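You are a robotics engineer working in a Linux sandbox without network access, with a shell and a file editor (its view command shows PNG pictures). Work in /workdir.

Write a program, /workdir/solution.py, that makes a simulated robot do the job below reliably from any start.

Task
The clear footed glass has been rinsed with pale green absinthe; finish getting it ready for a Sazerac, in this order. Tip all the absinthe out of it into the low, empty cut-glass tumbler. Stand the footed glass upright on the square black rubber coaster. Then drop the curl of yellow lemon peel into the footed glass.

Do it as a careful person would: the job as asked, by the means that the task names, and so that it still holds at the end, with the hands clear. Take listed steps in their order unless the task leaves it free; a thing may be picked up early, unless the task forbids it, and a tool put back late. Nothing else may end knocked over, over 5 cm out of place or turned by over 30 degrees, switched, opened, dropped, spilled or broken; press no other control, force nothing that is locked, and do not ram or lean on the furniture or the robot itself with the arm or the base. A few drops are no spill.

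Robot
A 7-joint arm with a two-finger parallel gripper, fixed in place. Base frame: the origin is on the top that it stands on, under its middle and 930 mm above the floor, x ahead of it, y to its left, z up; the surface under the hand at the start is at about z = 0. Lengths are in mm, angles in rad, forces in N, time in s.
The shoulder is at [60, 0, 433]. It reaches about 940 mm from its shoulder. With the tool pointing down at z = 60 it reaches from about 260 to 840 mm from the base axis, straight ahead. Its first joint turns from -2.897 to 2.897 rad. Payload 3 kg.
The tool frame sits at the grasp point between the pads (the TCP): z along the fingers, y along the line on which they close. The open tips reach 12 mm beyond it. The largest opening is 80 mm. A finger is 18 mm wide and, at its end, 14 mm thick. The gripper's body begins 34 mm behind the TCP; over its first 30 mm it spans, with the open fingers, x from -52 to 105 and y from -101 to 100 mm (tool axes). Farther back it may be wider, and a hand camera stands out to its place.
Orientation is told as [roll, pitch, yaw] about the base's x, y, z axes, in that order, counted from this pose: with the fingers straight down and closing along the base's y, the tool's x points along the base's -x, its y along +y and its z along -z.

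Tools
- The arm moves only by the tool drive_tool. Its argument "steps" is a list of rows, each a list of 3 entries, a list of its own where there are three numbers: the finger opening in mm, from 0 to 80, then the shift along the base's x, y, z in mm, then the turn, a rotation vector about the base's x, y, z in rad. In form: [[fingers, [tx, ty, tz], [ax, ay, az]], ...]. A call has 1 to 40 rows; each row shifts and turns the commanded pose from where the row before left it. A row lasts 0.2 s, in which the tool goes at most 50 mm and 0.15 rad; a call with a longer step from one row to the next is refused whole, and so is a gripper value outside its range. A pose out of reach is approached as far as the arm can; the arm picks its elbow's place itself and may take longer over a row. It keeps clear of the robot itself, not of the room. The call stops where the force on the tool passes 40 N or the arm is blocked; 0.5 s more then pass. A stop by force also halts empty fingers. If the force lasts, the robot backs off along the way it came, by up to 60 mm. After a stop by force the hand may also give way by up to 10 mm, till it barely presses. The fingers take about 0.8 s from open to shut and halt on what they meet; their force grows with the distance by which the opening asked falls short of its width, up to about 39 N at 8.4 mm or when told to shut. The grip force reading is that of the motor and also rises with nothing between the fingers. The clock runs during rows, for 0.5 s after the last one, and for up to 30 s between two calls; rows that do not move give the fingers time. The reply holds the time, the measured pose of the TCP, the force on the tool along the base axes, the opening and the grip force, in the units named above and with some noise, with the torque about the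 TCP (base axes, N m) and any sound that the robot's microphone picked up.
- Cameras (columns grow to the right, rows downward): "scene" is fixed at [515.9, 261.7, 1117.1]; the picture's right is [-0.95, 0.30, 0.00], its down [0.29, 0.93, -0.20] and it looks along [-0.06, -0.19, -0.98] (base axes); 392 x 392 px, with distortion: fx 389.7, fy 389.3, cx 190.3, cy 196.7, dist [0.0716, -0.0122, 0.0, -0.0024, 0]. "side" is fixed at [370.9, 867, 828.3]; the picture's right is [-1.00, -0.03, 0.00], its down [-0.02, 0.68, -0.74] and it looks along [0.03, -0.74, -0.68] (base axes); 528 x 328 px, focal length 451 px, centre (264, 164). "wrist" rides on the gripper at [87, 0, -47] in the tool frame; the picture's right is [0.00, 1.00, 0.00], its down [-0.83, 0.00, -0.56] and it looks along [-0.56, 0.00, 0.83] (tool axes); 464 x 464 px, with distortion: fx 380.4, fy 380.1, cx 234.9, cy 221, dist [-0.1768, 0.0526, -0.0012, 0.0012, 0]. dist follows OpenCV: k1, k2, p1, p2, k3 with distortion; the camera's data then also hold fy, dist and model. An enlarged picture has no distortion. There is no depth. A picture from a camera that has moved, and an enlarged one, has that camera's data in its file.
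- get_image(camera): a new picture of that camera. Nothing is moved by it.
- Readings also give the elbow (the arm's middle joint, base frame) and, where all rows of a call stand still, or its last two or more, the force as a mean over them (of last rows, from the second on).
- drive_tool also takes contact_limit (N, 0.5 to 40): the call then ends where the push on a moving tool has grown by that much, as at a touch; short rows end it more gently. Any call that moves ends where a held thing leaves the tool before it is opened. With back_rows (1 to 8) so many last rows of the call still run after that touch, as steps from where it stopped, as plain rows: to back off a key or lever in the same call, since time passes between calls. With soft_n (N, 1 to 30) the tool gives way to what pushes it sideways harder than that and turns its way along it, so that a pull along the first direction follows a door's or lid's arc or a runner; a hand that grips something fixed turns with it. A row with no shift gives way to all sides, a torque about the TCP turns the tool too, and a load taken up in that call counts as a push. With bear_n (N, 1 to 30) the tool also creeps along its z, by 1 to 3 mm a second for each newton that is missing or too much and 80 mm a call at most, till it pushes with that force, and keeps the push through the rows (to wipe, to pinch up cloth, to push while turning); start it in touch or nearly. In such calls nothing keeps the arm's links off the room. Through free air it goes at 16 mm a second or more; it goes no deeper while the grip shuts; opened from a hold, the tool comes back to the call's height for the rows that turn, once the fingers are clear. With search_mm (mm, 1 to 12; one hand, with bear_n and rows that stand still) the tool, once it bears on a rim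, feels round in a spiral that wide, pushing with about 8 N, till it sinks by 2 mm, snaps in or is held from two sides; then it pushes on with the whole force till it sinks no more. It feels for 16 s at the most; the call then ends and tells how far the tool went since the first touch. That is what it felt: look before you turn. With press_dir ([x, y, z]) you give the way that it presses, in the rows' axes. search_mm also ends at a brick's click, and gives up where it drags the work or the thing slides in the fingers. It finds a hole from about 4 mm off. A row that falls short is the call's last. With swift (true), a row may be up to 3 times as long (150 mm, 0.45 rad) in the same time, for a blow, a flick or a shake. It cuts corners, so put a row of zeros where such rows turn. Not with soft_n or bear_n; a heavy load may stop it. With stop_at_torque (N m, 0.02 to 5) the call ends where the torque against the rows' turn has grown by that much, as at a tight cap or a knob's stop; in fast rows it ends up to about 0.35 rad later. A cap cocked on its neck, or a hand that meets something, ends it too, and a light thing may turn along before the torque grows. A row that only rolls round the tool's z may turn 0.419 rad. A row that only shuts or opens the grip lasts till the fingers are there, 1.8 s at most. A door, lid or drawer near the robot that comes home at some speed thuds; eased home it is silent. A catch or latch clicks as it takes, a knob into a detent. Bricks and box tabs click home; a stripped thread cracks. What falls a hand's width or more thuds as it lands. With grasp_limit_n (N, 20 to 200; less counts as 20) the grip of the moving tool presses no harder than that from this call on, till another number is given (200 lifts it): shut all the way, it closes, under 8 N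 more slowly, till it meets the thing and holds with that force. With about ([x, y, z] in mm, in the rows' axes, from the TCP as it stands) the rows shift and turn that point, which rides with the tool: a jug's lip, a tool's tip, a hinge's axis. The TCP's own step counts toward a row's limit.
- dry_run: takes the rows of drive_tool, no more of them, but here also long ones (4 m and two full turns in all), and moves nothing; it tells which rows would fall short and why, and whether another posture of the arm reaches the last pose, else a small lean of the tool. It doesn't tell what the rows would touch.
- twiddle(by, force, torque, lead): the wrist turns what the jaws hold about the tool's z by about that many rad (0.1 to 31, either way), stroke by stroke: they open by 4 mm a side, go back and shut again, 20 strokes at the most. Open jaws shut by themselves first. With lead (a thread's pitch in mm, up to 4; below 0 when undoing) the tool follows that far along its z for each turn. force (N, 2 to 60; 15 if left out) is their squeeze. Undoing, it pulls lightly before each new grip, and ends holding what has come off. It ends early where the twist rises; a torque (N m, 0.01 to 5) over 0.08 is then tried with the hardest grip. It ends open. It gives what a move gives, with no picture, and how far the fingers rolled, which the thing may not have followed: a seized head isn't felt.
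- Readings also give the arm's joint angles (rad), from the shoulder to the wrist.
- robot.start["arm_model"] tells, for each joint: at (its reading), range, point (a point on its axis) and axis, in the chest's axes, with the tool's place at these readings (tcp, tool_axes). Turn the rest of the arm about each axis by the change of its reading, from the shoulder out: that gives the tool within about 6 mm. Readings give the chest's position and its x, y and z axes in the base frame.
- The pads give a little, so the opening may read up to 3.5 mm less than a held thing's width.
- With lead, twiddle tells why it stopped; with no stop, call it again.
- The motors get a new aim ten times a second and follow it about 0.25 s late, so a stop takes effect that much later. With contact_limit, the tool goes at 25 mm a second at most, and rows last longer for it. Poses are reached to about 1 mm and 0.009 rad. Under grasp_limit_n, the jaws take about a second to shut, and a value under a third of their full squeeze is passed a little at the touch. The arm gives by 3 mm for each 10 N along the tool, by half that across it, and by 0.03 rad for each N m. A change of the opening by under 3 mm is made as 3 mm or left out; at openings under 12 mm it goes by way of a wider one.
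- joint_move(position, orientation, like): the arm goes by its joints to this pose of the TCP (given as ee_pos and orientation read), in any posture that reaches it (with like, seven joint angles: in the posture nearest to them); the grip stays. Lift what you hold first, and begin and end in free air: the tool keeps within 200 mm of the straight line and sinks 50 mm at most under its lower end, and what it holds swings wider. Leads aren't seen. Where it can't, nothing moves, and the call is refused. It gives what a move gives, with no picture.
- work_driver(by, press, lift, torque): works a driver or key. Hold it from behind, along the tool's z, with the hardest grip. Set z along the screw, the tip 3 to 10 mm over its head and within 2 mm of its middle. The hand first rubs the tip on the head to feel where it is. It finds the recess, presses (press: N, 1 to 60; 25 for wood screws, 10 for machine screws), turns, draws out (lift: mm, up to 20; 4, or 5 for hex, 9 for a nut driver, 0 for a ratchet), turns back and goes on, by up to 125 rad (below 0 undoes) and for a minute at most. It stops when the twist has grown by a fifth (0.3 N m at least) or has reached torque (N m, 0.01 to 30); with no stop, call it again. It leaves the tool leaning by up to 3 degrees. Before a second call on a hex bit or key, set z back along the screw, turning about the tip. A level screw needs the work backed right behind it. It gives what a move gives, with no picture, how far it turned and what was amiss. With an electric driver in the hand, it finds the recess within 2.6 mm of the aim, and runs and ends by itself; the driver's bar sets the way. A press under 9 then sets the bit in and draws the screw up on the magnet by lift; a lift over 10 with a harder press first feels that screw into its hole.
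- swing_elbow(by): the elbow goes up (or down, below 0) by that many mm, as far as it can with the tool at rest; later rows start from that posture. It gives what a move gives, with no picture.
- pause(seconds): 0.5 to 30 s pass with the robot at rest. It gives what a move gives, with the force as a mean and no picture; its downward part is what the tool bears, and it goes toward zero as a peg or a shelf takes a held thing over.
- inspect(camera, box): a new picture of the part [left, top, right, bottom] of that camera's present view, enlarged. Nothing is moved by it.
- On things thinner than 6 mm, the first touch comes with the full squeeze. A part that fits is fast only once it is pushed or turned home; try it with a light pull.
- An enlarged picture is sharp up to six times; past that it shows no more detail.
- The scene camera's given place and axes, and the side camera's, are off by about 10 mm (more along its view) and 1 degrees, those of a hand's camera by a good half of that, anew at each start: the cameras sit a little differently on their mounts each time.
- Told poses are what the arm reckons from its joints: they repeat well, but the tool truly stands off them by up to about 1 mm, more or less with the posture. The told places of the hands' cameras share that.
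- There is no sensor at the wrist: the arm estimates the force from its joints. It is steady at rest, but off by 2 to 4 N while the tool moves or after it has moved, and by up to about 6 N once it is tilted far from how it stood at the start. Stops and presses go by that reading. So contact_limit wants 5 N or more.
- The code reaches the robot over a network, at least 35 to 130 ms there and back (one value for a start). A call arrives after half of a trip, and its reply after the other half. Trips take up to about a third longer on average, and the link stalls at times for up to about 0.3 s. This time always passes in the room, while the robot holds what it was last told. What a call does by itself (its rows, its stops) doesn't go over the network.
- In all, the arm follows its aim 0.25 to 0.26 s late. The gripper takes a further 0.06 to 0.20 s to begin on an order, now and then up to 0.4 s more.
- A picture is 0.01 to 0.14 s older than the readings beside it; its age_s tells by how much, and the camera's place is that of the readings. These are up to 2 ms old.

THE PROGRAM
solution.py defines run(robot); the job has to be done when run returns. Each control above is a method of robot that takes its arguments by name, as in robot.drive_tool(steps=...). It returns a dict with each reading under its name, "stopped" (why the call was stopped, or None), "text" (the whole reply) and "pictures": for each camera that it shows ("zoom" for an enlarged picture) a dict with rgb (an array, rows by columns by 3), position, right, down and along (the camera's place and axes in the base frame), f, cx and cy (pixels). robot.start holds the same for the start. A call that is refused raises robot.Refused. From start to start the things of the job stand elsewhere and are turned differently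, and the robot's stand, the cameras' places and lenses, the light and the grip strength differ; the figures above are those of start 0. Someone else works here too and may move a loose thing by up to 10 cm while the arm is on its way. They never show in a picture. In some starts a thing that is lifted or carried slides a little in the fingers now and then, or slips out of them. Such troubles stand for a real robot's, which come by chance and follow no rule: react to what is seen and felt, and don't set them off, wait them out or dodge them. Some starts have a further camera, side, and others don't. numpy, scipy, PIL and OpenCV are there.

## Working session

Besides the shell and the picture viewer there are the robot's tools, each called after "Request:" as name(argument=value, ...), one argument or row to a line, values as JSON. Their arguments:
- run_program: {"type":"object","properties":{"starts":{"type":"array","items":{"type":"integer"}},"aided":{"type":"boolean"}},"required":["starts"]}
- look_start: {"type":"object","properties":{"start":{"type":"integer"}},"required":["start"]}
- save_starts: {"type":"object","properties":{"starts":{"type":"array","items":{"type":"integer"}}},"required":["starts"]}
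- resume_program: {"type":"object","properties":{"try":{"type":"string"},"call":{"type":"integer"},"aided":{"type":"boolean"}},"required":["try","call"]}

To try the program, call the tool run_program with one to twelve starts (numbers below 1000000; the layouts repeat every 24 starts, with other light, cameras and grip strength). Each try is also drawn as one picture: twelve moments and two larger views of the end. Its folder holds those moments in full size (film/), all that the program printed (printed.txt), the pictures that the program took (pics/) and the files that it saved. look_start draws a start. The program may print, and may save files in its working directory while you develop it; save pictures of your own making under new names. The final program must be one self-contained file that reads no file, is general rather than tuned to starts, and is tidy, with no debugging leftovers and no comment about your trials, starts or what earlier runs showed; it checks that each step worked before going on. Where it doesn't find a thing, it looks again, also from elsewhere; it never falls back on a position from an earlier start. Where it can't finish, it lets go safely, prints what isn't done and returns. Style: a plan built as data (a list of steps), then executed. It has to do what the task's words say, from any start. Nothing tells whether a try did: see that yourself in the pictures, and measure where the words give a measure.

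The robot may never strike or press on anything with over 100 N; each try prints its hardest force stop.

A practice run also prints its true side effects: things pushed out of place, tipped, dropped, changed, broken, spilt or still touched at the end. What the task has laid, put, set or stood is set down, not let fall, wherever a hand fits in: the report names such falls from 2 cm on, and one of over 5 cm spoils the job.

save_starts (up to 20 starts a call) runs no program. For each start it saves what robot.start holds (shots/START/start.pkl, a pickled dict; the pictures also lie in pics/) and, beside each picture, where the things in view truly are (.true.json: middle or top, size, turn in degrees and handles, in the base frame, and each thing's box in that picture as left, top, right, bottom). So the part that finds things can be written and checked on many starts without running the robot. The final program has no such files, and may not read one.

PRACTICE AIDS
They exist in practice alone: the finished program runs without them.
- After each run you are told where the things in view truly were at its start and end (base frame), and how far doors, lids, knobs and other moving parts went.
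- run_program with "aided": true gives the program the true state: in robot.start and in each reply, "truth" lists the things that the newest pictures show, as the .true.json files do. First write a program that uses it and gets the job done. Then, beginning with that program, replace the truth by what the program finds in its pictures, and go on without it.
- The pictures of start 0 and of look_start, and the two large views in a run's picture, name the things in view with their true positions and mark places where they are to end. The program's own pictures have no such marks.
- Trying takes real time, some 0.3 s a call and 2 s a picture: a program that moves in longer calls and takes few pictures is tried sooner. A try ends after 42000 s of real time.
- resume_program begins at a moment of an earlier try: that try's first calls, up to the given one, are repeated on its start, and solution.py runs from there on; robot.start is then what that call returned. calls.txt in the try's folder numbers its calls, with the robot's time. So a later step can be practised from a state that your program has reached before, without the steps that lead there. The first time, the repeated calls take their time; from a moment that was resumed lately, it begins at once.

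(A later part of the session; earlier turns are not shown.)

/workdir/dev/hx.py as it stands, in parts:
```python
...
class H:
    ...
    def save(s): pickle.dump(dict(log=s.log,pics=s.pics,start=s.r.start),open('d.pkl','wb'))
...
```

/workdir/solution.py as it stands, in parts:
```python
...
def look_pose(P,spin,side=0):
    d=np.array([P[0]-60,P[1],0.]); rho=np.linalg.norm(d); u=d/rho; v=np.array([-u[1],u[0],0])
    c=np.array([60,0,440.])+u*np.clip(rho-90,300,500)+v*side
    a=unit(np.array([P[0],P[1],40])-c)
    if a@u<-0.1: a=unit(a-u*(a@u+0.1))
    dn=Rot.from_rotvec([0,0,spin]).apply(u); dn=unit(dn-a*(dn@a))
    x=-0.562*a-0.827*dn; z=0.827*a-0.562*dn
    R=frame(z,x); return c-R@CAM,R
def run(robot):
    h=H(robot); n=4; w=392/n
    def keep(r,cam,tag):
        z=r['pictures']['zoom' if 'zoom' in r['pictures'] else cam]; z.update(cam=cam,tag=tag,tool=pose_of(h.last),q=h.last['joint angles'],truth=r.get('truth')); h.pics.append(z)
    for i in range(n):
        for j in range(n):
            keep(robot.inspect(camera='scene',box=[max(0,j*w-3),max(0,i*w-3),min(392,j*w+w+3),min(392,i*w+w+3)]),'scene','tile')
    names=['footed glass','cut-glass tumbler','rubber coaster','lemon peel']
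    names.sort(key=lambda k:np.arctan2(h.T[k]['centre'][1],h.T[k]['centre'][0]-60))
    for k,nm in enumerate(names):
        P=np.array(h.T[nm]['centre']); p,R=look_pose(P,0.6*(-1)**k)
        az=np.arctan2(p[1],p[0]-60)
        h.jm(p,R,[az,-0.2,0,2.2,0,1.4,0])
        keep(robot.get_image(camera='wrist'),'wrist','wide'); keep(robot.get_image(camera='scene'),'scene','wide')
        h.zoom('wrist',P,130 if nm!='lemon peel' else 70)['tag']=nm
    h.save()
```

View /workdir/pics/a.png

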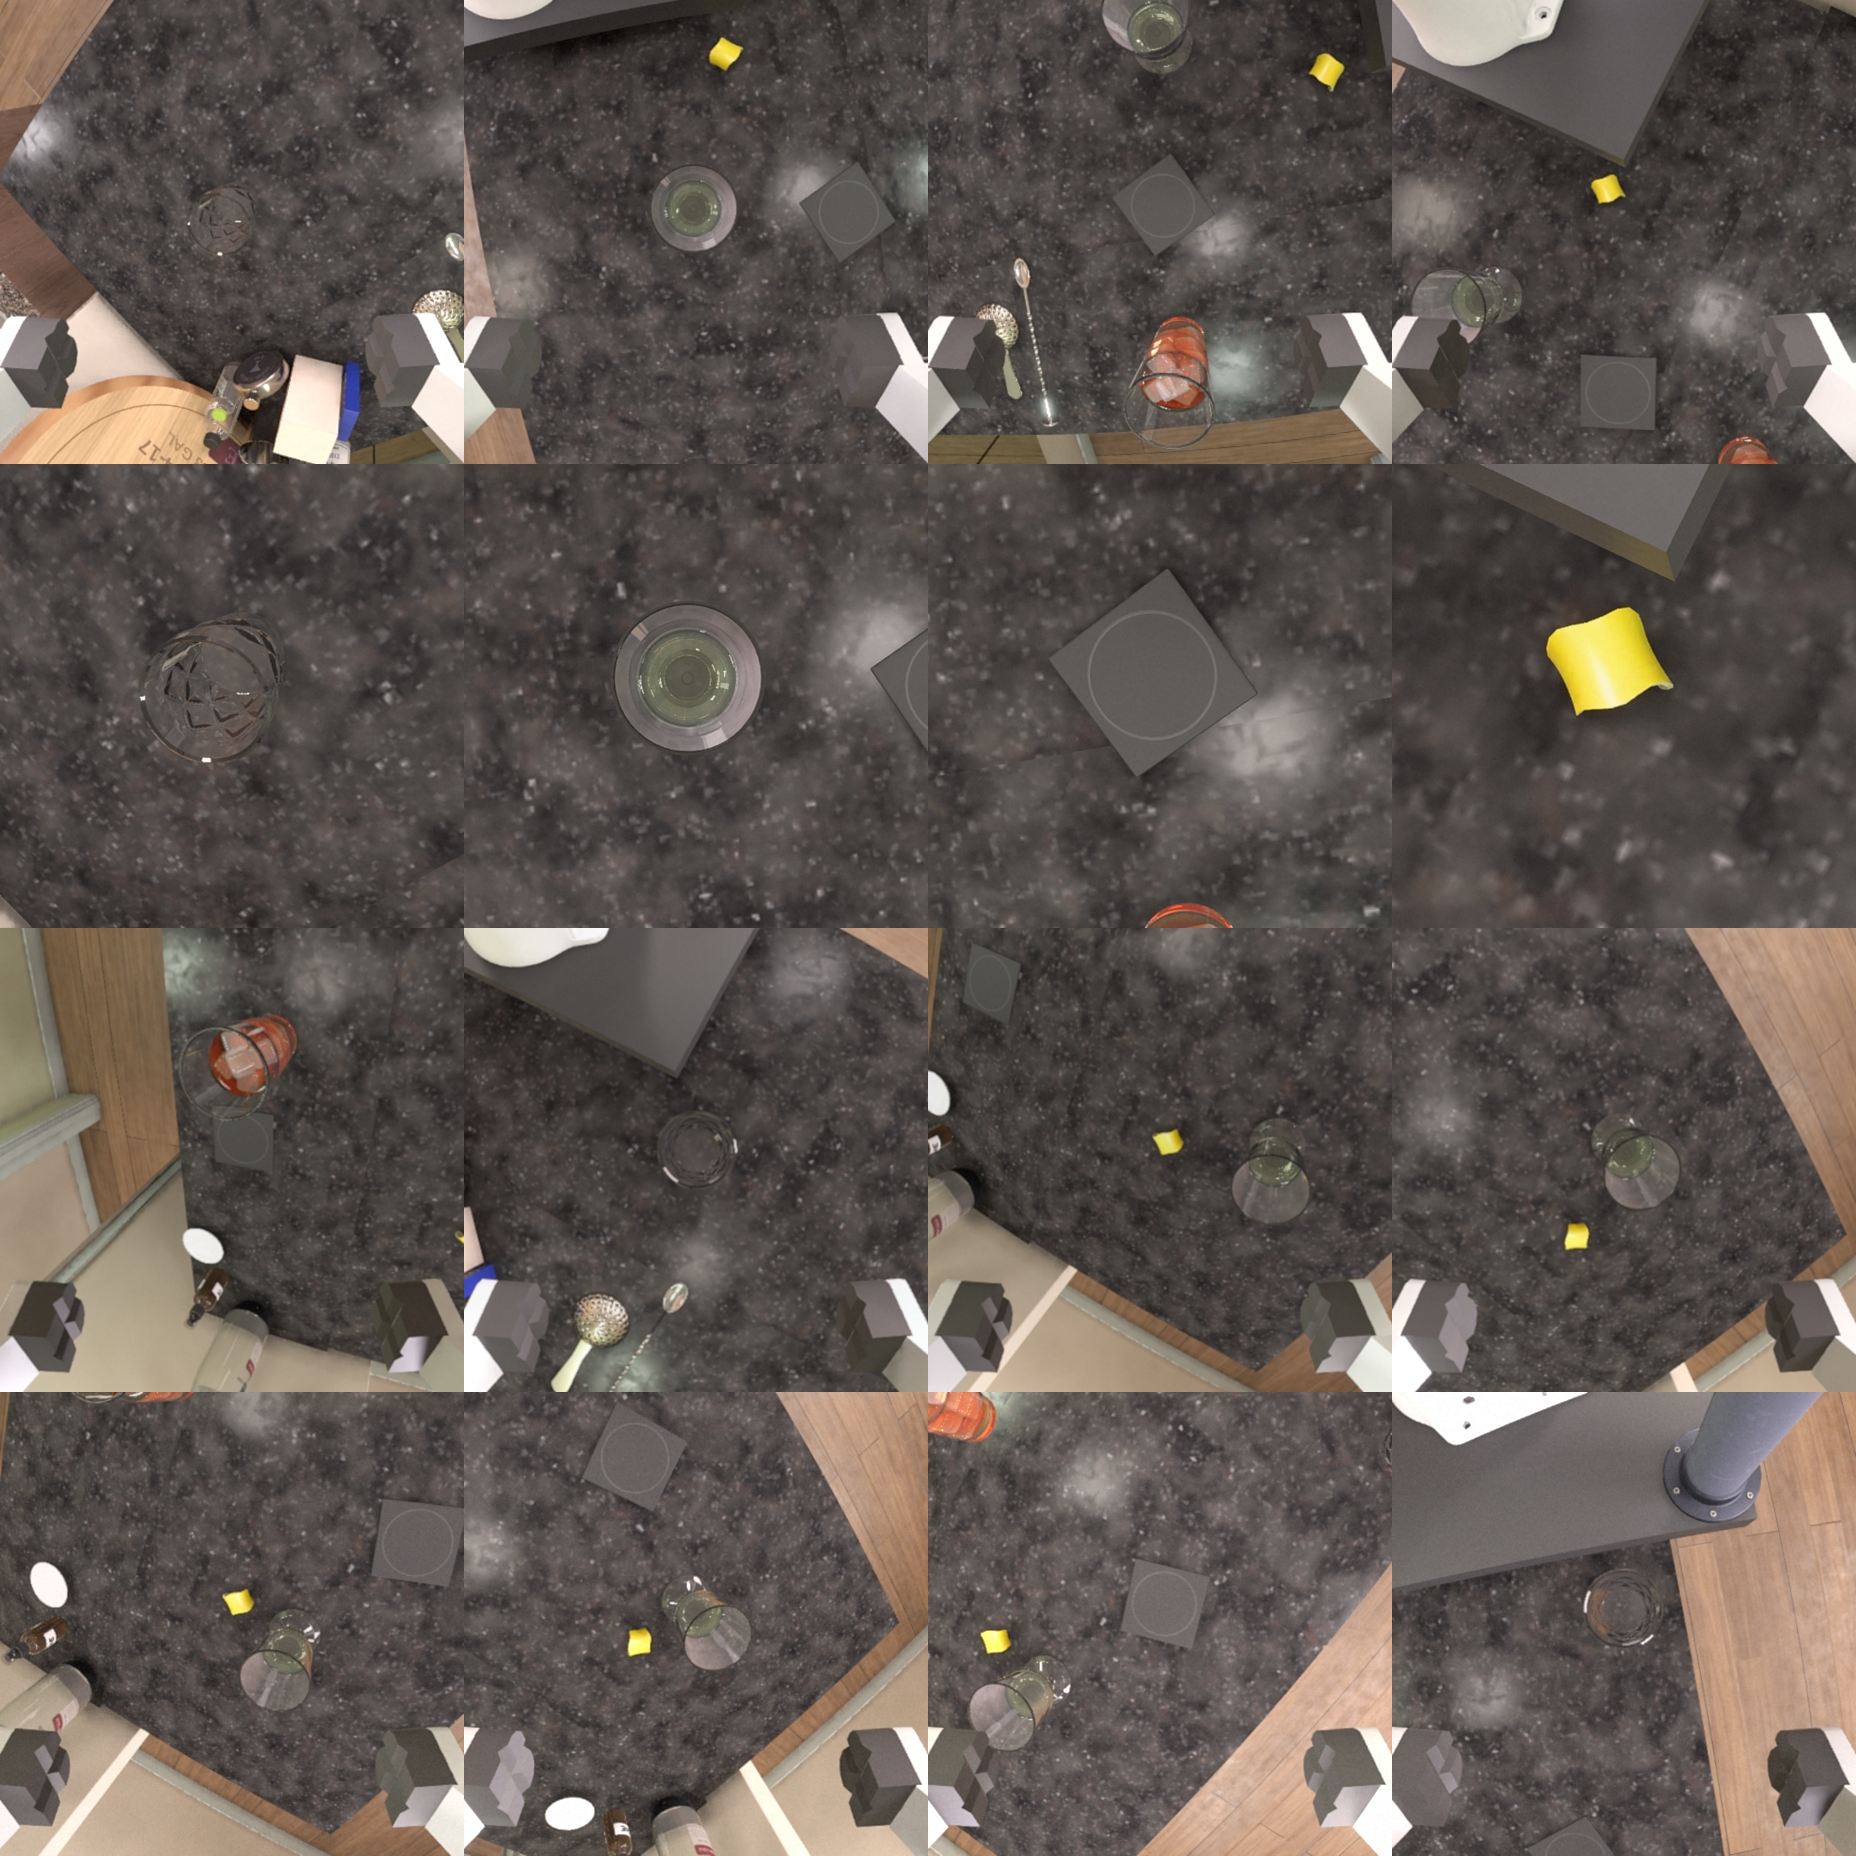

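```bash
cd /workdir; python3 - <<'E'
s=open('solution.py').read()
s=s.replace("    h=H(robot);","    sys.stdout=open('log.txt','w')\n    h=H(robot);")
s=s.replace("""    for k,nm in enumerate(names):
        P=np.array(h.T[nm]['centre']); p,R=look_pose(P,0.6*(-1)**k)
""","""    L=[]
    for nm in names: L+=[(nm,-70),(nm,70)] if nm in('footed glass','cut-glass tumbler') else [(nm,0)]
    for k,(nm,sd) in enumerate(L):
        P=np.array(h.T[nm]['centre']); p,R=look_pose(P,0.8*(-1)**k,sd)
""")
open('solution.py','w').write(s)
E
cp solution.py dev/collect1.py
```

```text
(no output)
```

Request:
run_program(
  starts=[25,27,29,30,31,32,33,34,36,37],
  aided=true,
)

```text
start 25: the program ran to its end; ended at 18 s after 40 calls; force stops 0; side effects: none; picture: runs/007_start25/film.png
truly, at the start (base frame, mm): footed glass middle [393.0, 305.0, 58.0], turned -121.0 degrees; cut-glass tumbler middle [125.0, 388.0, 42.0], turned 69.0 degrees; rubber coaster middle [508.0, 148.0, 2.0], turned -138.0 degrees; lemon peel middle [446.0, 375.0, 13.0]
truly, at the end (base frame, mm): footed glass middle [393.0, 305.0, 58.0], turned -121.0 degrees; cut-glass tumbler middle [125.0, 388.0, 42.0], turned 69.0 degrees; rubber coaster middle [508.0, 148.0, 2.0], turned -138.0 degrees; lemon peel middle [446.0, 375.0, 13.0]
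truly, parts that move: atomiser button slides from 0 (shut) to 4 (open) mm: -0 at the start, -0 to -0 on the way, -0 at the end

start 27: the program ran to its end; ended at 18 s after 40 calls; force stops 0; side effects: none; picture: runs/007_start27/film.png
truly, at the start (base frame, mm): footed glass middle [387.0, 544.0, 58.0], turned 19.0 degrees; cut-glass tumbler middle [172.0, 353.0, 42.0], turned -142.0 degrees; rubber coaster middle [283.0, 487.0, 2.0], turned 50.0 degrees; lemon peel middle [517.0, 446.0, 13.0]; ice cube middle [447.0, 207.0, 105.0], turned -97.0 degrees; ice cube middle [441.0, 187.0, 90.0], turned -108.0 degrees; ice cube middle [428.0, 214.0, 91.0], turned 160.0 degrees; mixing glass middle [448.0, 207.0, 75.0], turned -135.0 degrees; bar spoon middle [412.0, -38.0, 8.0], turned 130.0 degrees; julep strainer middle [378.0, -88.0, 11.0], turned -139.0 degrees; gift box lid middle [205.0, -208.0, 123.0], turned to -0.0 degrees (shut 0.0, open 170.0)
truly, at the end (base frame, mm): footed glass middle [387.0, 544.0, 58.0], turned 19.0 degrees; cut-glass tumbler middle [172.0, 353.0, 42.0], turned -142.0 degrees; rubber coaster middle [283.0, 487.0, 2.0], turned 50.0 degrees; lemon peel middle [517.0, 446.0, 13.0]; ice cube middle [428.0, 214.0, 91.0], turned 160.0 degrees; ice cube middle [447.0, 207.0, 105.0], turned -97.0 degrees; ice cube middle [441.0, 187.0, 90.0], turned -108.0 degrees
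truly, parts that move: gift box lid turns from 0 (shut) to 170 (open) degrees: -0 at the start, -0 to -0 on the way, -0 at the end

start 29: the program ran to its end; ended at 18 s after 40 calls; force stops 0; side effects: none; picture: runs/007_start29/film.png
truly, at the start (base frame, mm): footed glass middle [445.0, -577.0, 58.0], turned -60.0 degrees; cut-glass tumbler middle [123.0, -282.0, 42.0], turned 45.0 degrees; rubber coaster middle [274.0, -450.0, 2.0], turned 18.0 degrees; lemon peel middle [374.0, -658.0, 13.0]
truly, at the end (base frame, mm): footed glass middle [445.0, -577.0, 58.0], turned -60.0 degrees; cut-glass tumbler middle [123.0, -282.0, 42.0], turned 45.0 degrees; rubber coaster middle [274.0, -450.0, 2.0], turned 18.0 degrees; lemon peel middle [374.0, -658.0, 13.0]; ice cube middle [157.0, -567.0, 105.0], turned 173.0 degrees; ice cube middle [165.0, -547.0, 91.0], turned 70.0 degrees; ice cube middle [137.0, -560.0, 90.0], turned 162.0 degrees; mixing glass middle [157.0, -568.0, 75.0], turned 135.0 degrees

start 30: the program ran to its end; ended at 18 s after 40 calls; force stops 0; side effects: none; picture: runs/007_start30/film.png
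truly, at the start (base frame, mm): footed glass middle [287.0, -112.0, 58.0], turned -101.0 degrees; cut-glass tumbler middle [524.0, -211.0, 42.0], turned -16.0 degrees; rubber coaster middle [562.0, -40.0, 2.0], turned -144.0 degrees; lemon peel middle [261.0, 22.0, 13.0]; ice cube middle [610.0, 62.0, 105.0], turned -7.0 degrees; ice cube middle [603.0, 42.0, 91.0], turned -110.0 degrees; ice cube middle [630.0, 56.0, 90.0], turned -18.0 degrees; mixing glass middle [610.0, 63.0, 75.0], turned -45.0 degrees
truly, at the end (base frame, mm): footed glass middle [287.0, -112.0, 58.0], turned -101.0 degrees; cut-glass tumbler middle [524.0, -211.0, 42.0], turned -16.0 degrees; rubber coaster middle [562.0, -40.0, 2.0], turned -144.0 degrees; lemon peel middle [261.0, 22.0, 13.0]; ice cube middle [610.0, 62.0, 105.0], turned -7.0 degrees; mixing glass middle [610.0, 63.0, 75.0], turned -45.0 degrees

start 31: the program ran to its end; ended at 14 s after 40 calls; force stops 0; side effects: none; picture: runs/007_start31/film.png
truly, at the start (base frame, mm): footed glass middle [261.0, 309.0, 58.0], turned 22.0 degrees; cut-glass tumbler middle [638.0, 37.0, 42.0], turned 174.0 degrees; rubber coaster middle [425.0, 257.0, 2.0], turned -163.0 degrees; lemon peel middle [169.0, 200.0, 13.0]; ice cube middle [432.0, 430.0, 105.0], turned 38.0 degrees; ice cube middle [440.0, 411.0, 91.0], turned -65.0 degrees; ice cube middle [450.0, 440.0, 90.0], turned 27.0 degrees; mixing glass middle [431.0, 431.0, 75.0], turned 0.0 degrees
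truly, at the end (base frame, mm): footed glass middle [261.0, 309.0, 58.0], turned 22.0 degrees; cut-glass tumbler middle [638.0, 37.0, 42.0], turned 174.0 degrees; rubber coaster middle [425.0, 257.0, 2.0], turned -163.0 degrees; lemon peel middle [169.0, 200.0, 13.0]; ice cube middle [432.0, 430.0, 105.0], turned 38.0 degrees; ice cube middle [440.0, 411.0, 91.0], turned -65.0 degrees; soda bottle cap middle [-73.0, 449.0, 270.0], turned 0.0 degrees; ice cube middle [450.0, 440.0, 90.0], turned 27.0 degrees; mixing glass middle [431.0, 431.0, 75.0], turned 0.0 degrees; atomiser cap middle [0.0, 517.0, 111.0], turned 0.0 degrees; atomiser button middle [0.0, 517.0, 113.0], slid to -0.0 (shut 0.0, open 4.0); soda water bottle middle [-73.0, 449.0, 140.0], turned 0.0 degrees
truly, parts that move: atomiser button slides from 0 (shut) to 4 (open) mm: -0 at the start, -0 to -0 on the way, -0 at the end

start 32: the program ran to its end; ended at 16 s after 40 calls; force stops 0; side effects: none; picture: runs/007_start32/film.png
truly, at the start (base frame, mm): footed glass middle [489.0, 460.0, 58.0], turned 149.0 degrees; cut-glass tumbler middle [318.0, 167.0, 42.0], turned -158.0 degrees; rubber coaster middle [291.0, -17.0, 2.0], turned -153.0 degrees; lemon peel middle [658.0, 375.0, 13.0]
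truly, at the end (base frame, mm): footed glass middle [489.0, 460.0, 58.0], turned 149.0 degrees; cut-glass tumbler middle [318.0, 167.0, 42.0], turned -158.0 degrees; rubber coaster middle [291.0, -17.0, 2.0], turned -153.0 degrees; lemon peel middle [658.0, 375.0, 13.0]
truly, parts that move: gift box lid turns from 0 (shut) to 170 (open) degrees: -0 at the start, -0 to -0 on the way, -0 at the end

start 33: the program ran to its end; ended at 16 s after 40 calls; force stops 0; side effects: none; picture: runs/007_start33/film.png
truly, at the start (base frame, mm): footed glass middle [452.0, 286.0, 58.0], turned -103.0 degrees; cut-glass tumbler middle [116.0, 420.0, 42.0], turned 99.0 degrees; rubber coaster middle [284.0, 504.0, 2.0], turned 61.0 degrees; lemon peel middle [375.0, 49.0, 13.0]; ice cube middle [192.0, 175.0, 105.0], turned 173.0 degrees; ice cube middle [200.0, 195.0, 91.0], turned 70.0 degrees
truly, at the end (base frame, mm): footed glass middle [452.0, 286.0, 58.0], turned -103.0 degrees; cut-glass tumbler middle [116.0, 420.0, 42.0], turned 99.0 degrees; rubber coaster middle [284.0, 504.0, 2.0], turned 61.0 degrees; lemon peel middle [375.0, 49.0, 13.0]; ice cube middle [192.0, 175.0, 105.0], turned 173.0 degrees; ice cube middle [200.0, 195.0, 91.0], turned 70.0 degrees; ice cube middle [172.0, 181.0, 90.0], turned 162.0 degrees; mixing glass middle [192.0, 174.0, 75.0], turned 135.0 degrees; gift box lid middle [-279.0, 360.0, 123.0], turned to -0.0 degrees (shut 0.0, open 170.0); hip flask cap middle [-258.0, 439.0, 92.0], turned 123.0 degrees
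truly, parts that move: atomiser button slides from 0 (shut) to 4 (open) mm: -0 at the start, -0 to -0 on the way, -0 at the end; gift box lid turns from 0 (shut) to 170 (open) degrees: -0 at the start, -0 to -0 on the way, -0 at the end

start 34: the program ran to its end; ended at 17 s after 40 calls; force stops 0; side effects: none; picture: runs/007_start34/film.png
truly, at the start (base frame, mm): footed glass middle [260.0, -372.0, 58.0], turned -50.0 degrees; cut-glass tumbler middle [449.0, -186.0, 42.0], turned 141.0 degrees; rubber coaster middle [324.0, -211.0, 2.0], turned -158.0 degrees; lemon peel middle [191.0, 22.0, 13.0]; ice cube middle [456.0, -22.0, 105.0], turned -7.0 degrees; ice cube middle [476.0, -28.0, 90.0], turned -18.0 degrees; ice cube middle [448.0, -41.0, 91.0], turned -110.0 degrees; mixing glass middle [456.0, -20.0, 75.0], turned -45.0 degrees; bar spoon middle [674.0, -83.0, 8.0], turned -140.0 degrees; julep strainer middle [724.0, -117.0, 11.0], turned -49.0 degrees
truly, at the end (base frame, mm): footed glass middle [260.0, -372.0, 58.0], turned -50.0 degrees; cut-glass tumbler middle [449.0, -186.0, 42.0], turned 141.0 degrees; rubber coaster middle [324.0, -211.0, 2.0], turned -158.0 degrees; lemon peel middle [191.0, 22.0, 13.0]; ice cube middle [456.0, -22.0, 105.0], turned -7.0 degrees; ice cube middle [448.0, -41.0, 91.0], turned -110.0 degrees; ice cube middle [476.0, -28.0, 90.0], turned -18.0 degrees; mixing glass middle [456.0, -20.0, 75.0], turned -45.0 degrees; soda bottle cap middle [112.0, 349.0, 270.0], turned -45.0 degrees

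start 36: the program ran to its end; ended at 17 s after 40 calls; force stops 0; side effects: none; picture: runs/007_start36/film.png
truly, at the start (base frame, mm): footed glass middle [536.0, 135.0, 58.0], turned 102.0 degrees; cut-glass tumbler middle [733.0, 184.0, 42.0], turned -113.0 degrees; rubber coaster middle [478.0, -43.0, 2.0], turned -134.0 degrees; lemon peel middle [169.0, 200.0, 13.0]
truly, at the end (base frame, mm): footed glass middle [536.0, 135.0, 58.0], turned 102.0 degrees; cut-glass tumbler middle [733.0, 184.0, 42.0], turned -113.0 degrees; rubber coaster middle [478.0, -43.0, 2.0], turned -134.0 degrees; lemon peel middle [169.0, 200.0, 13.0]; ice cube middle [388.0, 319.0, 105.0], turned 38.0 degrees; ice cube middle [396.0, 300.0, 91.0], turned -65.0 degrees; ice cube middle [406.0, 329.0, 90.0], turned 27.0 degrees; mixing glass middle [387.0, 320.0, 75.0], turned 0.0 degrees; soda bottle cap middle [-117.0, 338.0, 270.0], turned 0.0 degrees; atomiser cap middle [-44.0, 406.0, 111.0], turned 0.0 degrees; atomiser button middle [-44.0, 406.0, 113.0], slid to -0.0 (shut 0.0, open 4.0); small white dish middle [35.0, 427.0, 10.0], turned 0.0 degrees; soda water bottle middle [-117.0, 338.0, 140.0], turned 0.0 degrees; absinthe atomiser middle [-44.0, 406.0, 53.0], turned 0.0 degrees
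truly, parts that move: gift box lid turns from 0 (shut) to 170 (open) degrees: -0 at the start, -0 to -0 on the way, -0 at the end; atomiser button slides from 0 (shut) to 4 (open) mm: -0 at the start, -0 to -0 on the way, -0 at the end

start 37: the program ran to its end; ended at 17 s after 40 calls; force stops 0; side effects: none; picture: runs/007_start37/film.png
truly, at the start (base frame, mm): footed glass middle [330.0, 557.0, 58.0], turned 51.0 degrees; cut-glass tumbler middle [244.0, 426.0, 42.0], turned -107.0 degrees; rubber coaster middle [198.0, 263.0, 2.0], turned -176.0 degrees; lemon peel middle [517.0, 446.0, 13.0]
truly, at the end (base frame, mm): footed glass middle [330.0, 557.0, 58.0], turned 51.0 degrees; cut-glass tumbler middle [244.0, 426.0, 42.0], turned -107.0 degrees; rubber coaster middle [198.0, 263.0, 2.0], turned -176.0 degrees; lemon peel middle [517.0, 446.0, 13.0]; ice cube middle [469.0, 172.0, 91.0], turned 160.0 degrees
```

```bash
cd /workdir; cat > dev/vis.py <<'E'
import cv2
import numpy as np
from scipy import ndimage, optimize
from scipy.spatial.transform import Rotation as Rot


def blur(image, sigma):
    return cv2.GaussianBlur(image, (0, 0), sigma)


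class Grid:
    """A level square of cells; rows go with y, columns with x."""

    def __init__(self, centre, half, cell):
        self.cell, self.size = cell, 2 * int(half / cell) + 1
        self.corner = np.asarray(centre, float)[:2] - cell * (self.size // 2)

    def place(self, column, row):
        return self.corner + self.cell * np.stack([column, row], -1)

    def points(self, z):
        xy = self.place(*np.meshgrid(np.arange(self.size), np.arange(self.size)))
        return np.dstack([xy, np.full(xy.shape[:2], z)]).astype(np.float32)

    def distance(self, xy):
        return np.linalg.norm(self.points(0)[..., :2] - np.asarray(xy)[:2], axis=-1)


class Picture:
    """A picture with its camera model; `mount` corrects the camera's told place and axes."""

    def __init__(self, data, mount):
        self.rgb, self.mount = np.asarray(data["rgb"]), mount
        self.told_place = np.array(data["position"], float)
        self.told_axes = Rot.from_matrix(np.array([data["right"], data["down"], data["along"]]).T).as_matrix()
        self.focal = np.array([data["f"], data.get("fy", data["f"])], float)
        self.centre = np.array([data["cx"], data["cy"]], float) - 0.5
        self.dist = np.array(data.get("dist", np.zeros(5)), float)

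    def pose(self, mount=None):
        mount = self.mount if mount is None else mount
        return self.told_place + self.told_axes @ mount[:3], self.told_axes @ Rot.from_rotvec(mount[3:]).as_matrix()

    def project(self, points):
        """Pixels of base-frame points, and whether they are in the picture."""
        place, axes = self.pose()
        local = (points - place.astype(points.dtype)) @ axes.astype(points.dtype)
        depth = np.maximum(local[..., 2], 1.0)
        x, y = np.clip(local[..., 0] / depth, -1, 1), np.clip(local[..., 1] / depth, -1, 1)
        if self.dist.any():
            k1, k2, p1, p2, k3 = map(float, self.dist)
            r = x * x + y * y
            gain = 1 + r * (k1 + r * (k2 + r * k3))
            x, y = x * gain + 2 * p1 * x * y + p2 * (r + 2 * x * x), y * gain + p1 * (r + 2 * y * y) + 2 * p2 * x * y
        u, v = x * self.focal[0] + self.centre[0], y * self.focal[1] + self.centre[1]
        height, width = self.rgb.shape[:2]
        inside = (local[..., 2] > 1) & (u >= 0) & (v >= 0) & (u <= width - 1) & (v <= height - 1)
        return np.stack([u, v], -1).astype(np.float32), inside

    def sample(self, points):
        """Colours seen toward an array of points, and where they are valid."""
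        pixels, inside = self.project(points)
        colour = cv2.remap(self.rgb.astype(np.float32), pixels, None, cv2.INTER_CUBIC, borderMode=cv2.BORDER_REPLICATE)
        return colour, inside


def speckle(picture, grid):
    """The counter's fine pattern as this picture shows it, with light and contrast evened out."""
    colour, valid = picture.sample(grid.points(0))
    grey = np.log(np.maximum(colour.mean(2), 0) + 20)
    band = blur(grey, 1.0) - blur(grey, 4.0)
    return band * valid, valid


def match_patches(first, second, reach, half=14, pitch=22):
    """Cells of one plan view, and where the same patch of pattern lies in another."""
    (a, valid_a), (b, valid_b) = first, second
    size = 2 * half + 1
    usable = ndimage.minimum_filter(valid_a & valid_b, size + 2)
    edge, pairs = half + reach, []
    for row in range(edge, a.shape[0] - edge, pitch):
        for column in range(edge, a.shape[1] - edge, pitch):
            if not usable[row, column]:
                continue
            patch = a[row - half:row + half + 1, column - half:column + half + 1]
            score = cv2.matchTemplate(b[row - edge:row + edge + 1, column - edge:column + edge + 1], patch, cv2.TM_CCOEFF_NORMED)
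            _, best, _, (x, y) = cv2.minMaxLoc(score)
            if best > 0.7 and 0 < x < 2 * reach and 0 < y < 2 * reach:
                dx, dy = peak_offset(score[y, x - 1:x + 2]), peak_offset(score[y - 1:y + 2, x])
                pairs.append([column, row, column + x - reach + dx, row + y - reach + dy])
    return np.array(pairs).reshape(-1, 4)


def peak_offset(three):
    return 0.5 * (three[0] - three[2]) / min(three[0] - 2 * three[1] + three[2], -1e-9)


def calibrate(pictures, centre):
    """Corrects the cameras' mounts so that all pictures agree on the counter's pattern."""
    grid = Grid(centre, 650, 1.4)
    mounts = list({id(p.mount): p.mount for p in pictures}.values())
    slot = [next(k for k, m in enumerate(mounts) if m is p.mount) for p in pictures]
    for reach, tolerance in ((32, 3.0), (4, 0.4)):
        plans = [speckle(p, grid) for p in pictures]
        links = []
        for i in range(len(pictures)):
            for j in range(i):
                found = match_patches(plans[i], plans[j], reach)
                if len(found) < 8:
                    continue
                ends = [grid.place(*found[:, k:k + 2].T) for k in (0, 2)]
                _, keep = cv2.findHomography(ends[0], ends[1], cv2.RANSAC, 1.0)
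                if keep is None or keep.sum() < 8:
                    continue
                rays = []
                for k, xy in zip((i, j), ends):
                    place, axes = pictures[k].pose()
                    xy = xy[keep[:, 0] > 0]
                    rays.append((np.c_[xy, np.zeros(len(xy))] - place) @ axes)
                links.append((i, j, *rays))

        def ground(k, rays, x):
            place, axes = pictures[k].pose(x[slot[k]])
            rays = rays @ axes.T
            return place[:2] - rays[:, :2] * place[2] / rays[:, 2:]

        def errors(x):
            x = x.reshape(-1, 6)
            gaps = [(ground(i, a, x) - ground(j, b, x)).ravel() for i, j, a, b in links]
            return np.concatenate(gaps + [(x / [10, 10, 10, 0.02, 0.02, 0.02]).ravel()])

        scale = np.tile([1, 1, 1, 0.002, 0.002, 0.002], len(mounts))
        fit = optimize.least_squares(errors, np.ravel(mounts), loss="soft_l1", f_scale=tolerance, x_scale=scale)
        for mount, value in zip(mounts, fit.x.reshape(-1, 6)):
            mount[:] = value
    return len(fit.fun) // 2, float(np.sqrt(np.mean(fit.fun ** 2)))


def join_tiles(tiles, mount):
    """One large picture from enlarged parts of a fixed camera's view."""
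    f = float(np.mean([t["f"] for t in tiles]))
    boxes = np.array([np.r_[-t["cx"], -t["cy"], t["rgb"].shape[1] - t["cx"], t["rgb"].shape[0] - t["cy"]] * f / t["f"] for t in tiles])
    low, high = boxes[:, :2].min(0), boxes[:, 2:].max(0)
    size = tuple(int(n) for n in high - low)
    rgb = np.zeros((size[1], size[0], 3), np.uint8)
    for tile, box in zip(tiles, boxes):
        k = f / tile["f"]
        shift = box[:2] - low + 0.5 * k - 0.5
        warp = np.array([[k, 0, shift[0]], [0, k, shift[1]]])
        inside = cv2.warpAffine(np.ones(tile["rgb"].shape[:2], np.uint8), warp, size, flags=cv2.INTER_NEAREST) > 0
        rgb[inside] = cv2.warpAffine(tile["rgb"], warp, size, flags=cv2.INTER_CUBIC, borderMode=cv2.BORDER_REPLICATE)[inside]
    return Picture(dict(tiles[0], rgb=rgb, f=f, cx=-low[0], cy=-low[1]), mount)
E
cat > dev/data.py <<'E'
import sys; sys.path.insert(0,'/workdir/dev')
import glob,pickle,numpy as np,os,re
np.set_printoptions(precision=1,suppress=True,linewidth=170)
def sets(pat='00[678]'): return sorted(glob.glob(f'/workdir/runs/{pat}_start*/d.pkl'),key=lambda f:int(re.search(r'start(\d+)',f).group(1)))
def load(f,V,cal=True):
    D=pickle.load(open(f,'rb')); s=int(re.search(r'start(\d+)',f).group(1))
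    T={t['name']:t for p in D['pics'] for t in p['truth']}
    mw,ms=np.zeros(6),np.zeros(6)
    sc=V.join_tiles([p for p in D['pics'] if p['tag']=='tile'],ms)
    W=[V.Picture(p,mw) for p in D['pics'] if p['cam']=='wrist' and p['tag']=='wide']
    SW=[V.Picture(p,ms) for p in D['pics'] if p['cam']=='scene' and p['tag']=='wide']
    Z=[(p['tag'],V.Picture(p,mw)) for p in D['pics'] if p['cam']=='wrist' and p['tag']!='wide']
    c=f.replace('d.pkl','mount.npy')
    if cal and os.path.exists(c): mw[:],ms[:]=np.load(c)
    return dict(s=s,D=D,T=T,sc=sc,W=W,SW=SW,Z=Z,mw=mw,ms=ms,c=c)
E
cat > /tmp/t.py <<'E'
import sys; sys.path.insert(0,'/workdir/dev')
from data import *; import vis as V,time
for f in sets():
    d=load(f,V,False); t=time.time()
    c=np.mean([d['T'][k]['centre'] for k in('footed glass','cut-glass tumbler','rubber coaster','lemon peel')],0)
    n,r=V.calibrate(d['W']+[d['sc']],c); np.save(d['c'],[d['mw'],d['ms']])
    print(d['s'],n,round(r,2),d['mw']*[1,1,1,1e3,1e3,1e3],d['ms']*[1,1,1,1e3,1e3,1e3],round(time.time()-t,1))
E
python3 /tmp/t.py
```

```text
0 1067 0.29 [ 5.   8.4  0.5 -8.8  0.8 13.3] [ 0.5  3.9 -7.9 21.2 -7.4  7.8] 1.6
2 1283 0.19 [ 1.1 -1.7  0.9  3.9  4.6  1.6] [  7.1  -7.4  13.3 -15.  -13.3 -25.1] 1.7
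4 1241 0.25 [3.3 4.7 5.8 8.9 3.6 5.5] [-7.6 -0.6 -3.1  2.3  9.9  1.4] 1.6
11 1054 0.17 [-8.7  5.   8.2  3.6 -7.7 -0.3] [ -7.6   5.8  -9.1  -2.8   8.2 -23.5] 1.6
25 2804 0.29 [-0.8  1.5  4.9  6.   1.2 -1.9] [-0.1 -0.9  6.2 -3.3  0.1  5. ] 3.0
27 3065 0.25 [-1.4 -1.3  6.3 -0.9 -3.4 -3.2] [-1.7 -4.3  5.4 -5.2  1.6 11.2] 3.6
29 2842 0.2 [-0.4 -0.3  2.5 -0.5 -5.8  0.6] [  0.8  -1.5   8.7  12.1 -10.8  17.5] 3.2
30 2466 0.3 [ 3.8 -3.1  2.   6.1  6.8 -4.8] [-4.7 11.8 19.6 -5.2  9.2  8.9] 3.1
31 2241 0.55 [-3.7  4.  -6.8  2.1 -7.4 -0.1] [ 0.6  3.6  8.  -6.8 -3.5 11.8] 2.8
32 2438 0.23 [  0.5   3.2  12.    9.2 -14.4  -2.3] [ -3.1  -8.3  -3.1   1.4 -21.8  11.3] 2.9
33 2074 0.32 [  1.7   2.1 -14.8  12.9 -15.5   1.3] [ -1.6 -17.2  10.   -4.2  -4.3  22.4] 3.3
34 2613 0.24 [ -0.3   3.5   1.7  -8.5 -11.    3.9] [ -1.    1.    6.   -3.8 -19.1   7.2] 3.5
36 2725 0.27 [ 2.  -4.2 -7.3  1.  -3.2  7.2] [ 3.2  6.2  9.4 -6.3 -6.9  2.3] 3.8
37 2758 0.19 [-1.7  1.9  7.2 12.8 -4.6 -0.5] [ 7.1 -1.3  0.8 10.6 -1.8 -7.2] 3.2
```

```bash
cd /workdir; cat >> dev/vis.py <<'E'


def line_field(colour, valid, smooth):
    """Direction of fine lines as a complex number of twice the angle; its size is how line-like a spot is."""
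    image = blur(np.log(np.maximum(colour, 0) + 25), 0.8)
    gx, gy = cv2.Sobel(image, -1, 1, 0), cv2.Sobel(image, -1, 0, 1)
    xx, yy, xy = (blur((a * b).sum(2), smooth) for a, b in ((gx, gx), (gy, gy), (gx, gy)))
    valid = ndimage.minimum_filter(valid, 7)
    floor = np.median((xx + yy)[valid]) if valid.any() else 1.0
    return (xx - yy + 2j * xy) / (xx + yy + 0.5 * floor + 1e-9) * valid


def ring_votes(field, cell, inner, outer):
    """For each cell, how well the lines round it follow a ring: 1 at best, about 0 for none."""
    reach = int(outer / cell) + 2
    y, x = np.mgrid[-reach:reach + 1, -reach:reach + 1] * cell
    radius = np.hypot(x, y)
    band = np.clip(np.minimum(radius - inner, outer - radius) / cell + 0.5, 0, 1)
    kernel = band * np.exp(2j * np.arctan2(y, x)) / band.sum()
    return sum(cv2.filter2D(np.ascontiguousarray(part(field), np.float32), -1, part(kernel).astype(np.float32), borderType=cv2.BORDER_CONSTANT)
               for part in (np.real, np.imag))
E
cat > /tmp/t.py <<'E'
import sys; sys.path.insert(0,'/workdir/dev')
from data import *; import vis as V,time,cv2
from scipy import ndimage
for f in sets():
    d=load(f,V); T=d['T']; sc=d['sc']; pl,ax=sc.pose(); c=pl-ax[:,2]*pl[2]/ax[2,2]
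    g=V.Grid(c,650,0.8); out=[d['s']]
    for nm,z,r0,r1 in [('footed glass',115,36.3,38.5),('cut-glass tumbler',82,34,37),('rubber coaster',4,35.5,37.5)]:
        col,val=sc.sample(g.points(z)); S=V.ring_votes(V.line_field(col,val,2.0),g.cell,r0,r1)
        res=[]
        for k in range(3):
            i,j=np.unravel_index(S.argmax(),S.shape); p=g.place(j,i)
            near=min([k for k in T if 'ice' not in k],key=lambda k:np.linalg.norm(np.array(T[k]['centre'][:2])-p)); dd=np.linalg.norm(np.array(T[near]['centre'][:2])-p)
            res.append(f"{near[:3] if dd<60 else '?'}{dd:.0f}:{S[i,j]:.2f}"); S[g.distance(p)<50]=0
        out.append('| '+' '.join(res))
    print(*out)
E
python3 /tmp/t.py
```

```text
0 | foo1:0.91 ?472:0.83 mix5:0.77 | mix6:0.84 rub10:0.83 foo7:0.83 | mix25:0.87 rub1:0.86 foo27:0.70
2 | ?186:0.95 foo1:0.91 ?260:0.77 | ?198:0.99 rub25:0.87 foo6:0.82 | ?228:0.99 rub1:0.90 mix32:0.79
4 | foo1:0.92 mix5:0.79 rub22:0.77 | rub14:0.92 foo6:0.88 mix5:0.82 | rub2:0.94 mix22:0.77 foo19:0.76
11 | ?119:0.96 ?289:0.93 foo1:0.93 | ?105:0.98 ?304:0.89 mix6:0.87 | ?77:0.98 mix26:0.90 rub1:0.87
25 | foo2:0.91 cut18:0.84 mix4:0.80 | rub2:0.89 cut2:0.84 foo10:0.83 | rub0:0.92 cut40:0.81 foo33:0.70
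27 | foo2:0.92 ?198:0.88 mix9:0.65 | ?220:0.98 rub29:0.84 foo16:0.76 | ?272:0.98 rub1:0.88 cut14:0.67
29 | foo1:0.90 ?610:0.89 rub30:0.72 | rub19:0.92 ?641:0.81 foo14:0.77 | rub1:0.93 mix11:0.70 ?716:0.67
30 | foo0:0.92 mix11:0.68 rub59:0.61 | foo7:0.85 rub38:0.79 cut0:0.70 | rub0:0.86 foo29:0.70 cut37:0.68
31 | foo1:0.90 mix5:0.74 rub48:0.70 | rub30:0.88 mix5:0.80 foo13:0.73 | rub1:0.92 mix24:0.70 sma6:0.63
32 | foo1:0.87 mix3:0.80 ?507:0.80 | rub24:0.90 ?535:0.85 mix2:0.80 | rub0:0.92 ?597:0.82 mix10:0.73
33 | ?64:0.90 foo1:0.87 mix6:0.68 | sma43:0.98 rub14:0.85 mix8:0.75 | sma7:0.98 rub0:0.90 cut2:0.78
34 | foo1:0.91 mix10:0.73 rub27:0.63 | foo7:0.81 rub18:0.80 cut1:0.74 | rub2:0.86 cut29:0.75 mix47:0.70
36 | sma35:0.94 foo1:0.90 mix3:0.82 | sma23:0.99 foo6:0.85 ?363:0.82 | sma4:0.98 ?409:0.86 mix12:0.73
37 | foo1:0.86 mix5:0.79 rub16:0.62 | mix5:0.87 rub8:0.77 foo11:0.75 | mix21:0.89 rub1:0.81 foo40:0.59
```

```bash
cd /workdir; cat > /tmp/t.py <<'E'
import sys; sys.path.insert(0,'/workdir/dev')
from data import *; import vis as V,time,cv2
A=[];B=[];sc_=[]
for f in sets():
    d=load(f,V); T=d['T']; sc=d['sc']
    g=V.Grid(T['cut-glass tumbler']['centre'],70,0.55)
    for p,L in ((sc,A),([z for n,z in d['Z'] if n.startswith('cut')][0],B)):
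        col,val=p.sample(g.points(82)); S=V.ring_votes(V.line_field(col,val,2.0),g.cell,34,37)
        i,j=np.unravel_index(S.argmax(),S.shape)
        im=np.clip(col*110/np.median(col),0,255).astype(np.uint8)[...,::-1].copy(); cv2.putText(im,f"{d['s']} {S.max():.2f} {np.round(g.place(j,i)-T['cut-glass tumbler']['centre'][:2],1)}",(3,14),0,.45,(0,255,255)); L.append(im)
cv2.imwrite('pics/a.png',np.vstack([np.hstack(L[k:k+7]) for k in (0,7) for L in (A,B)]))
E
python3 /tmp/t.py
```

```text
(no output)
```

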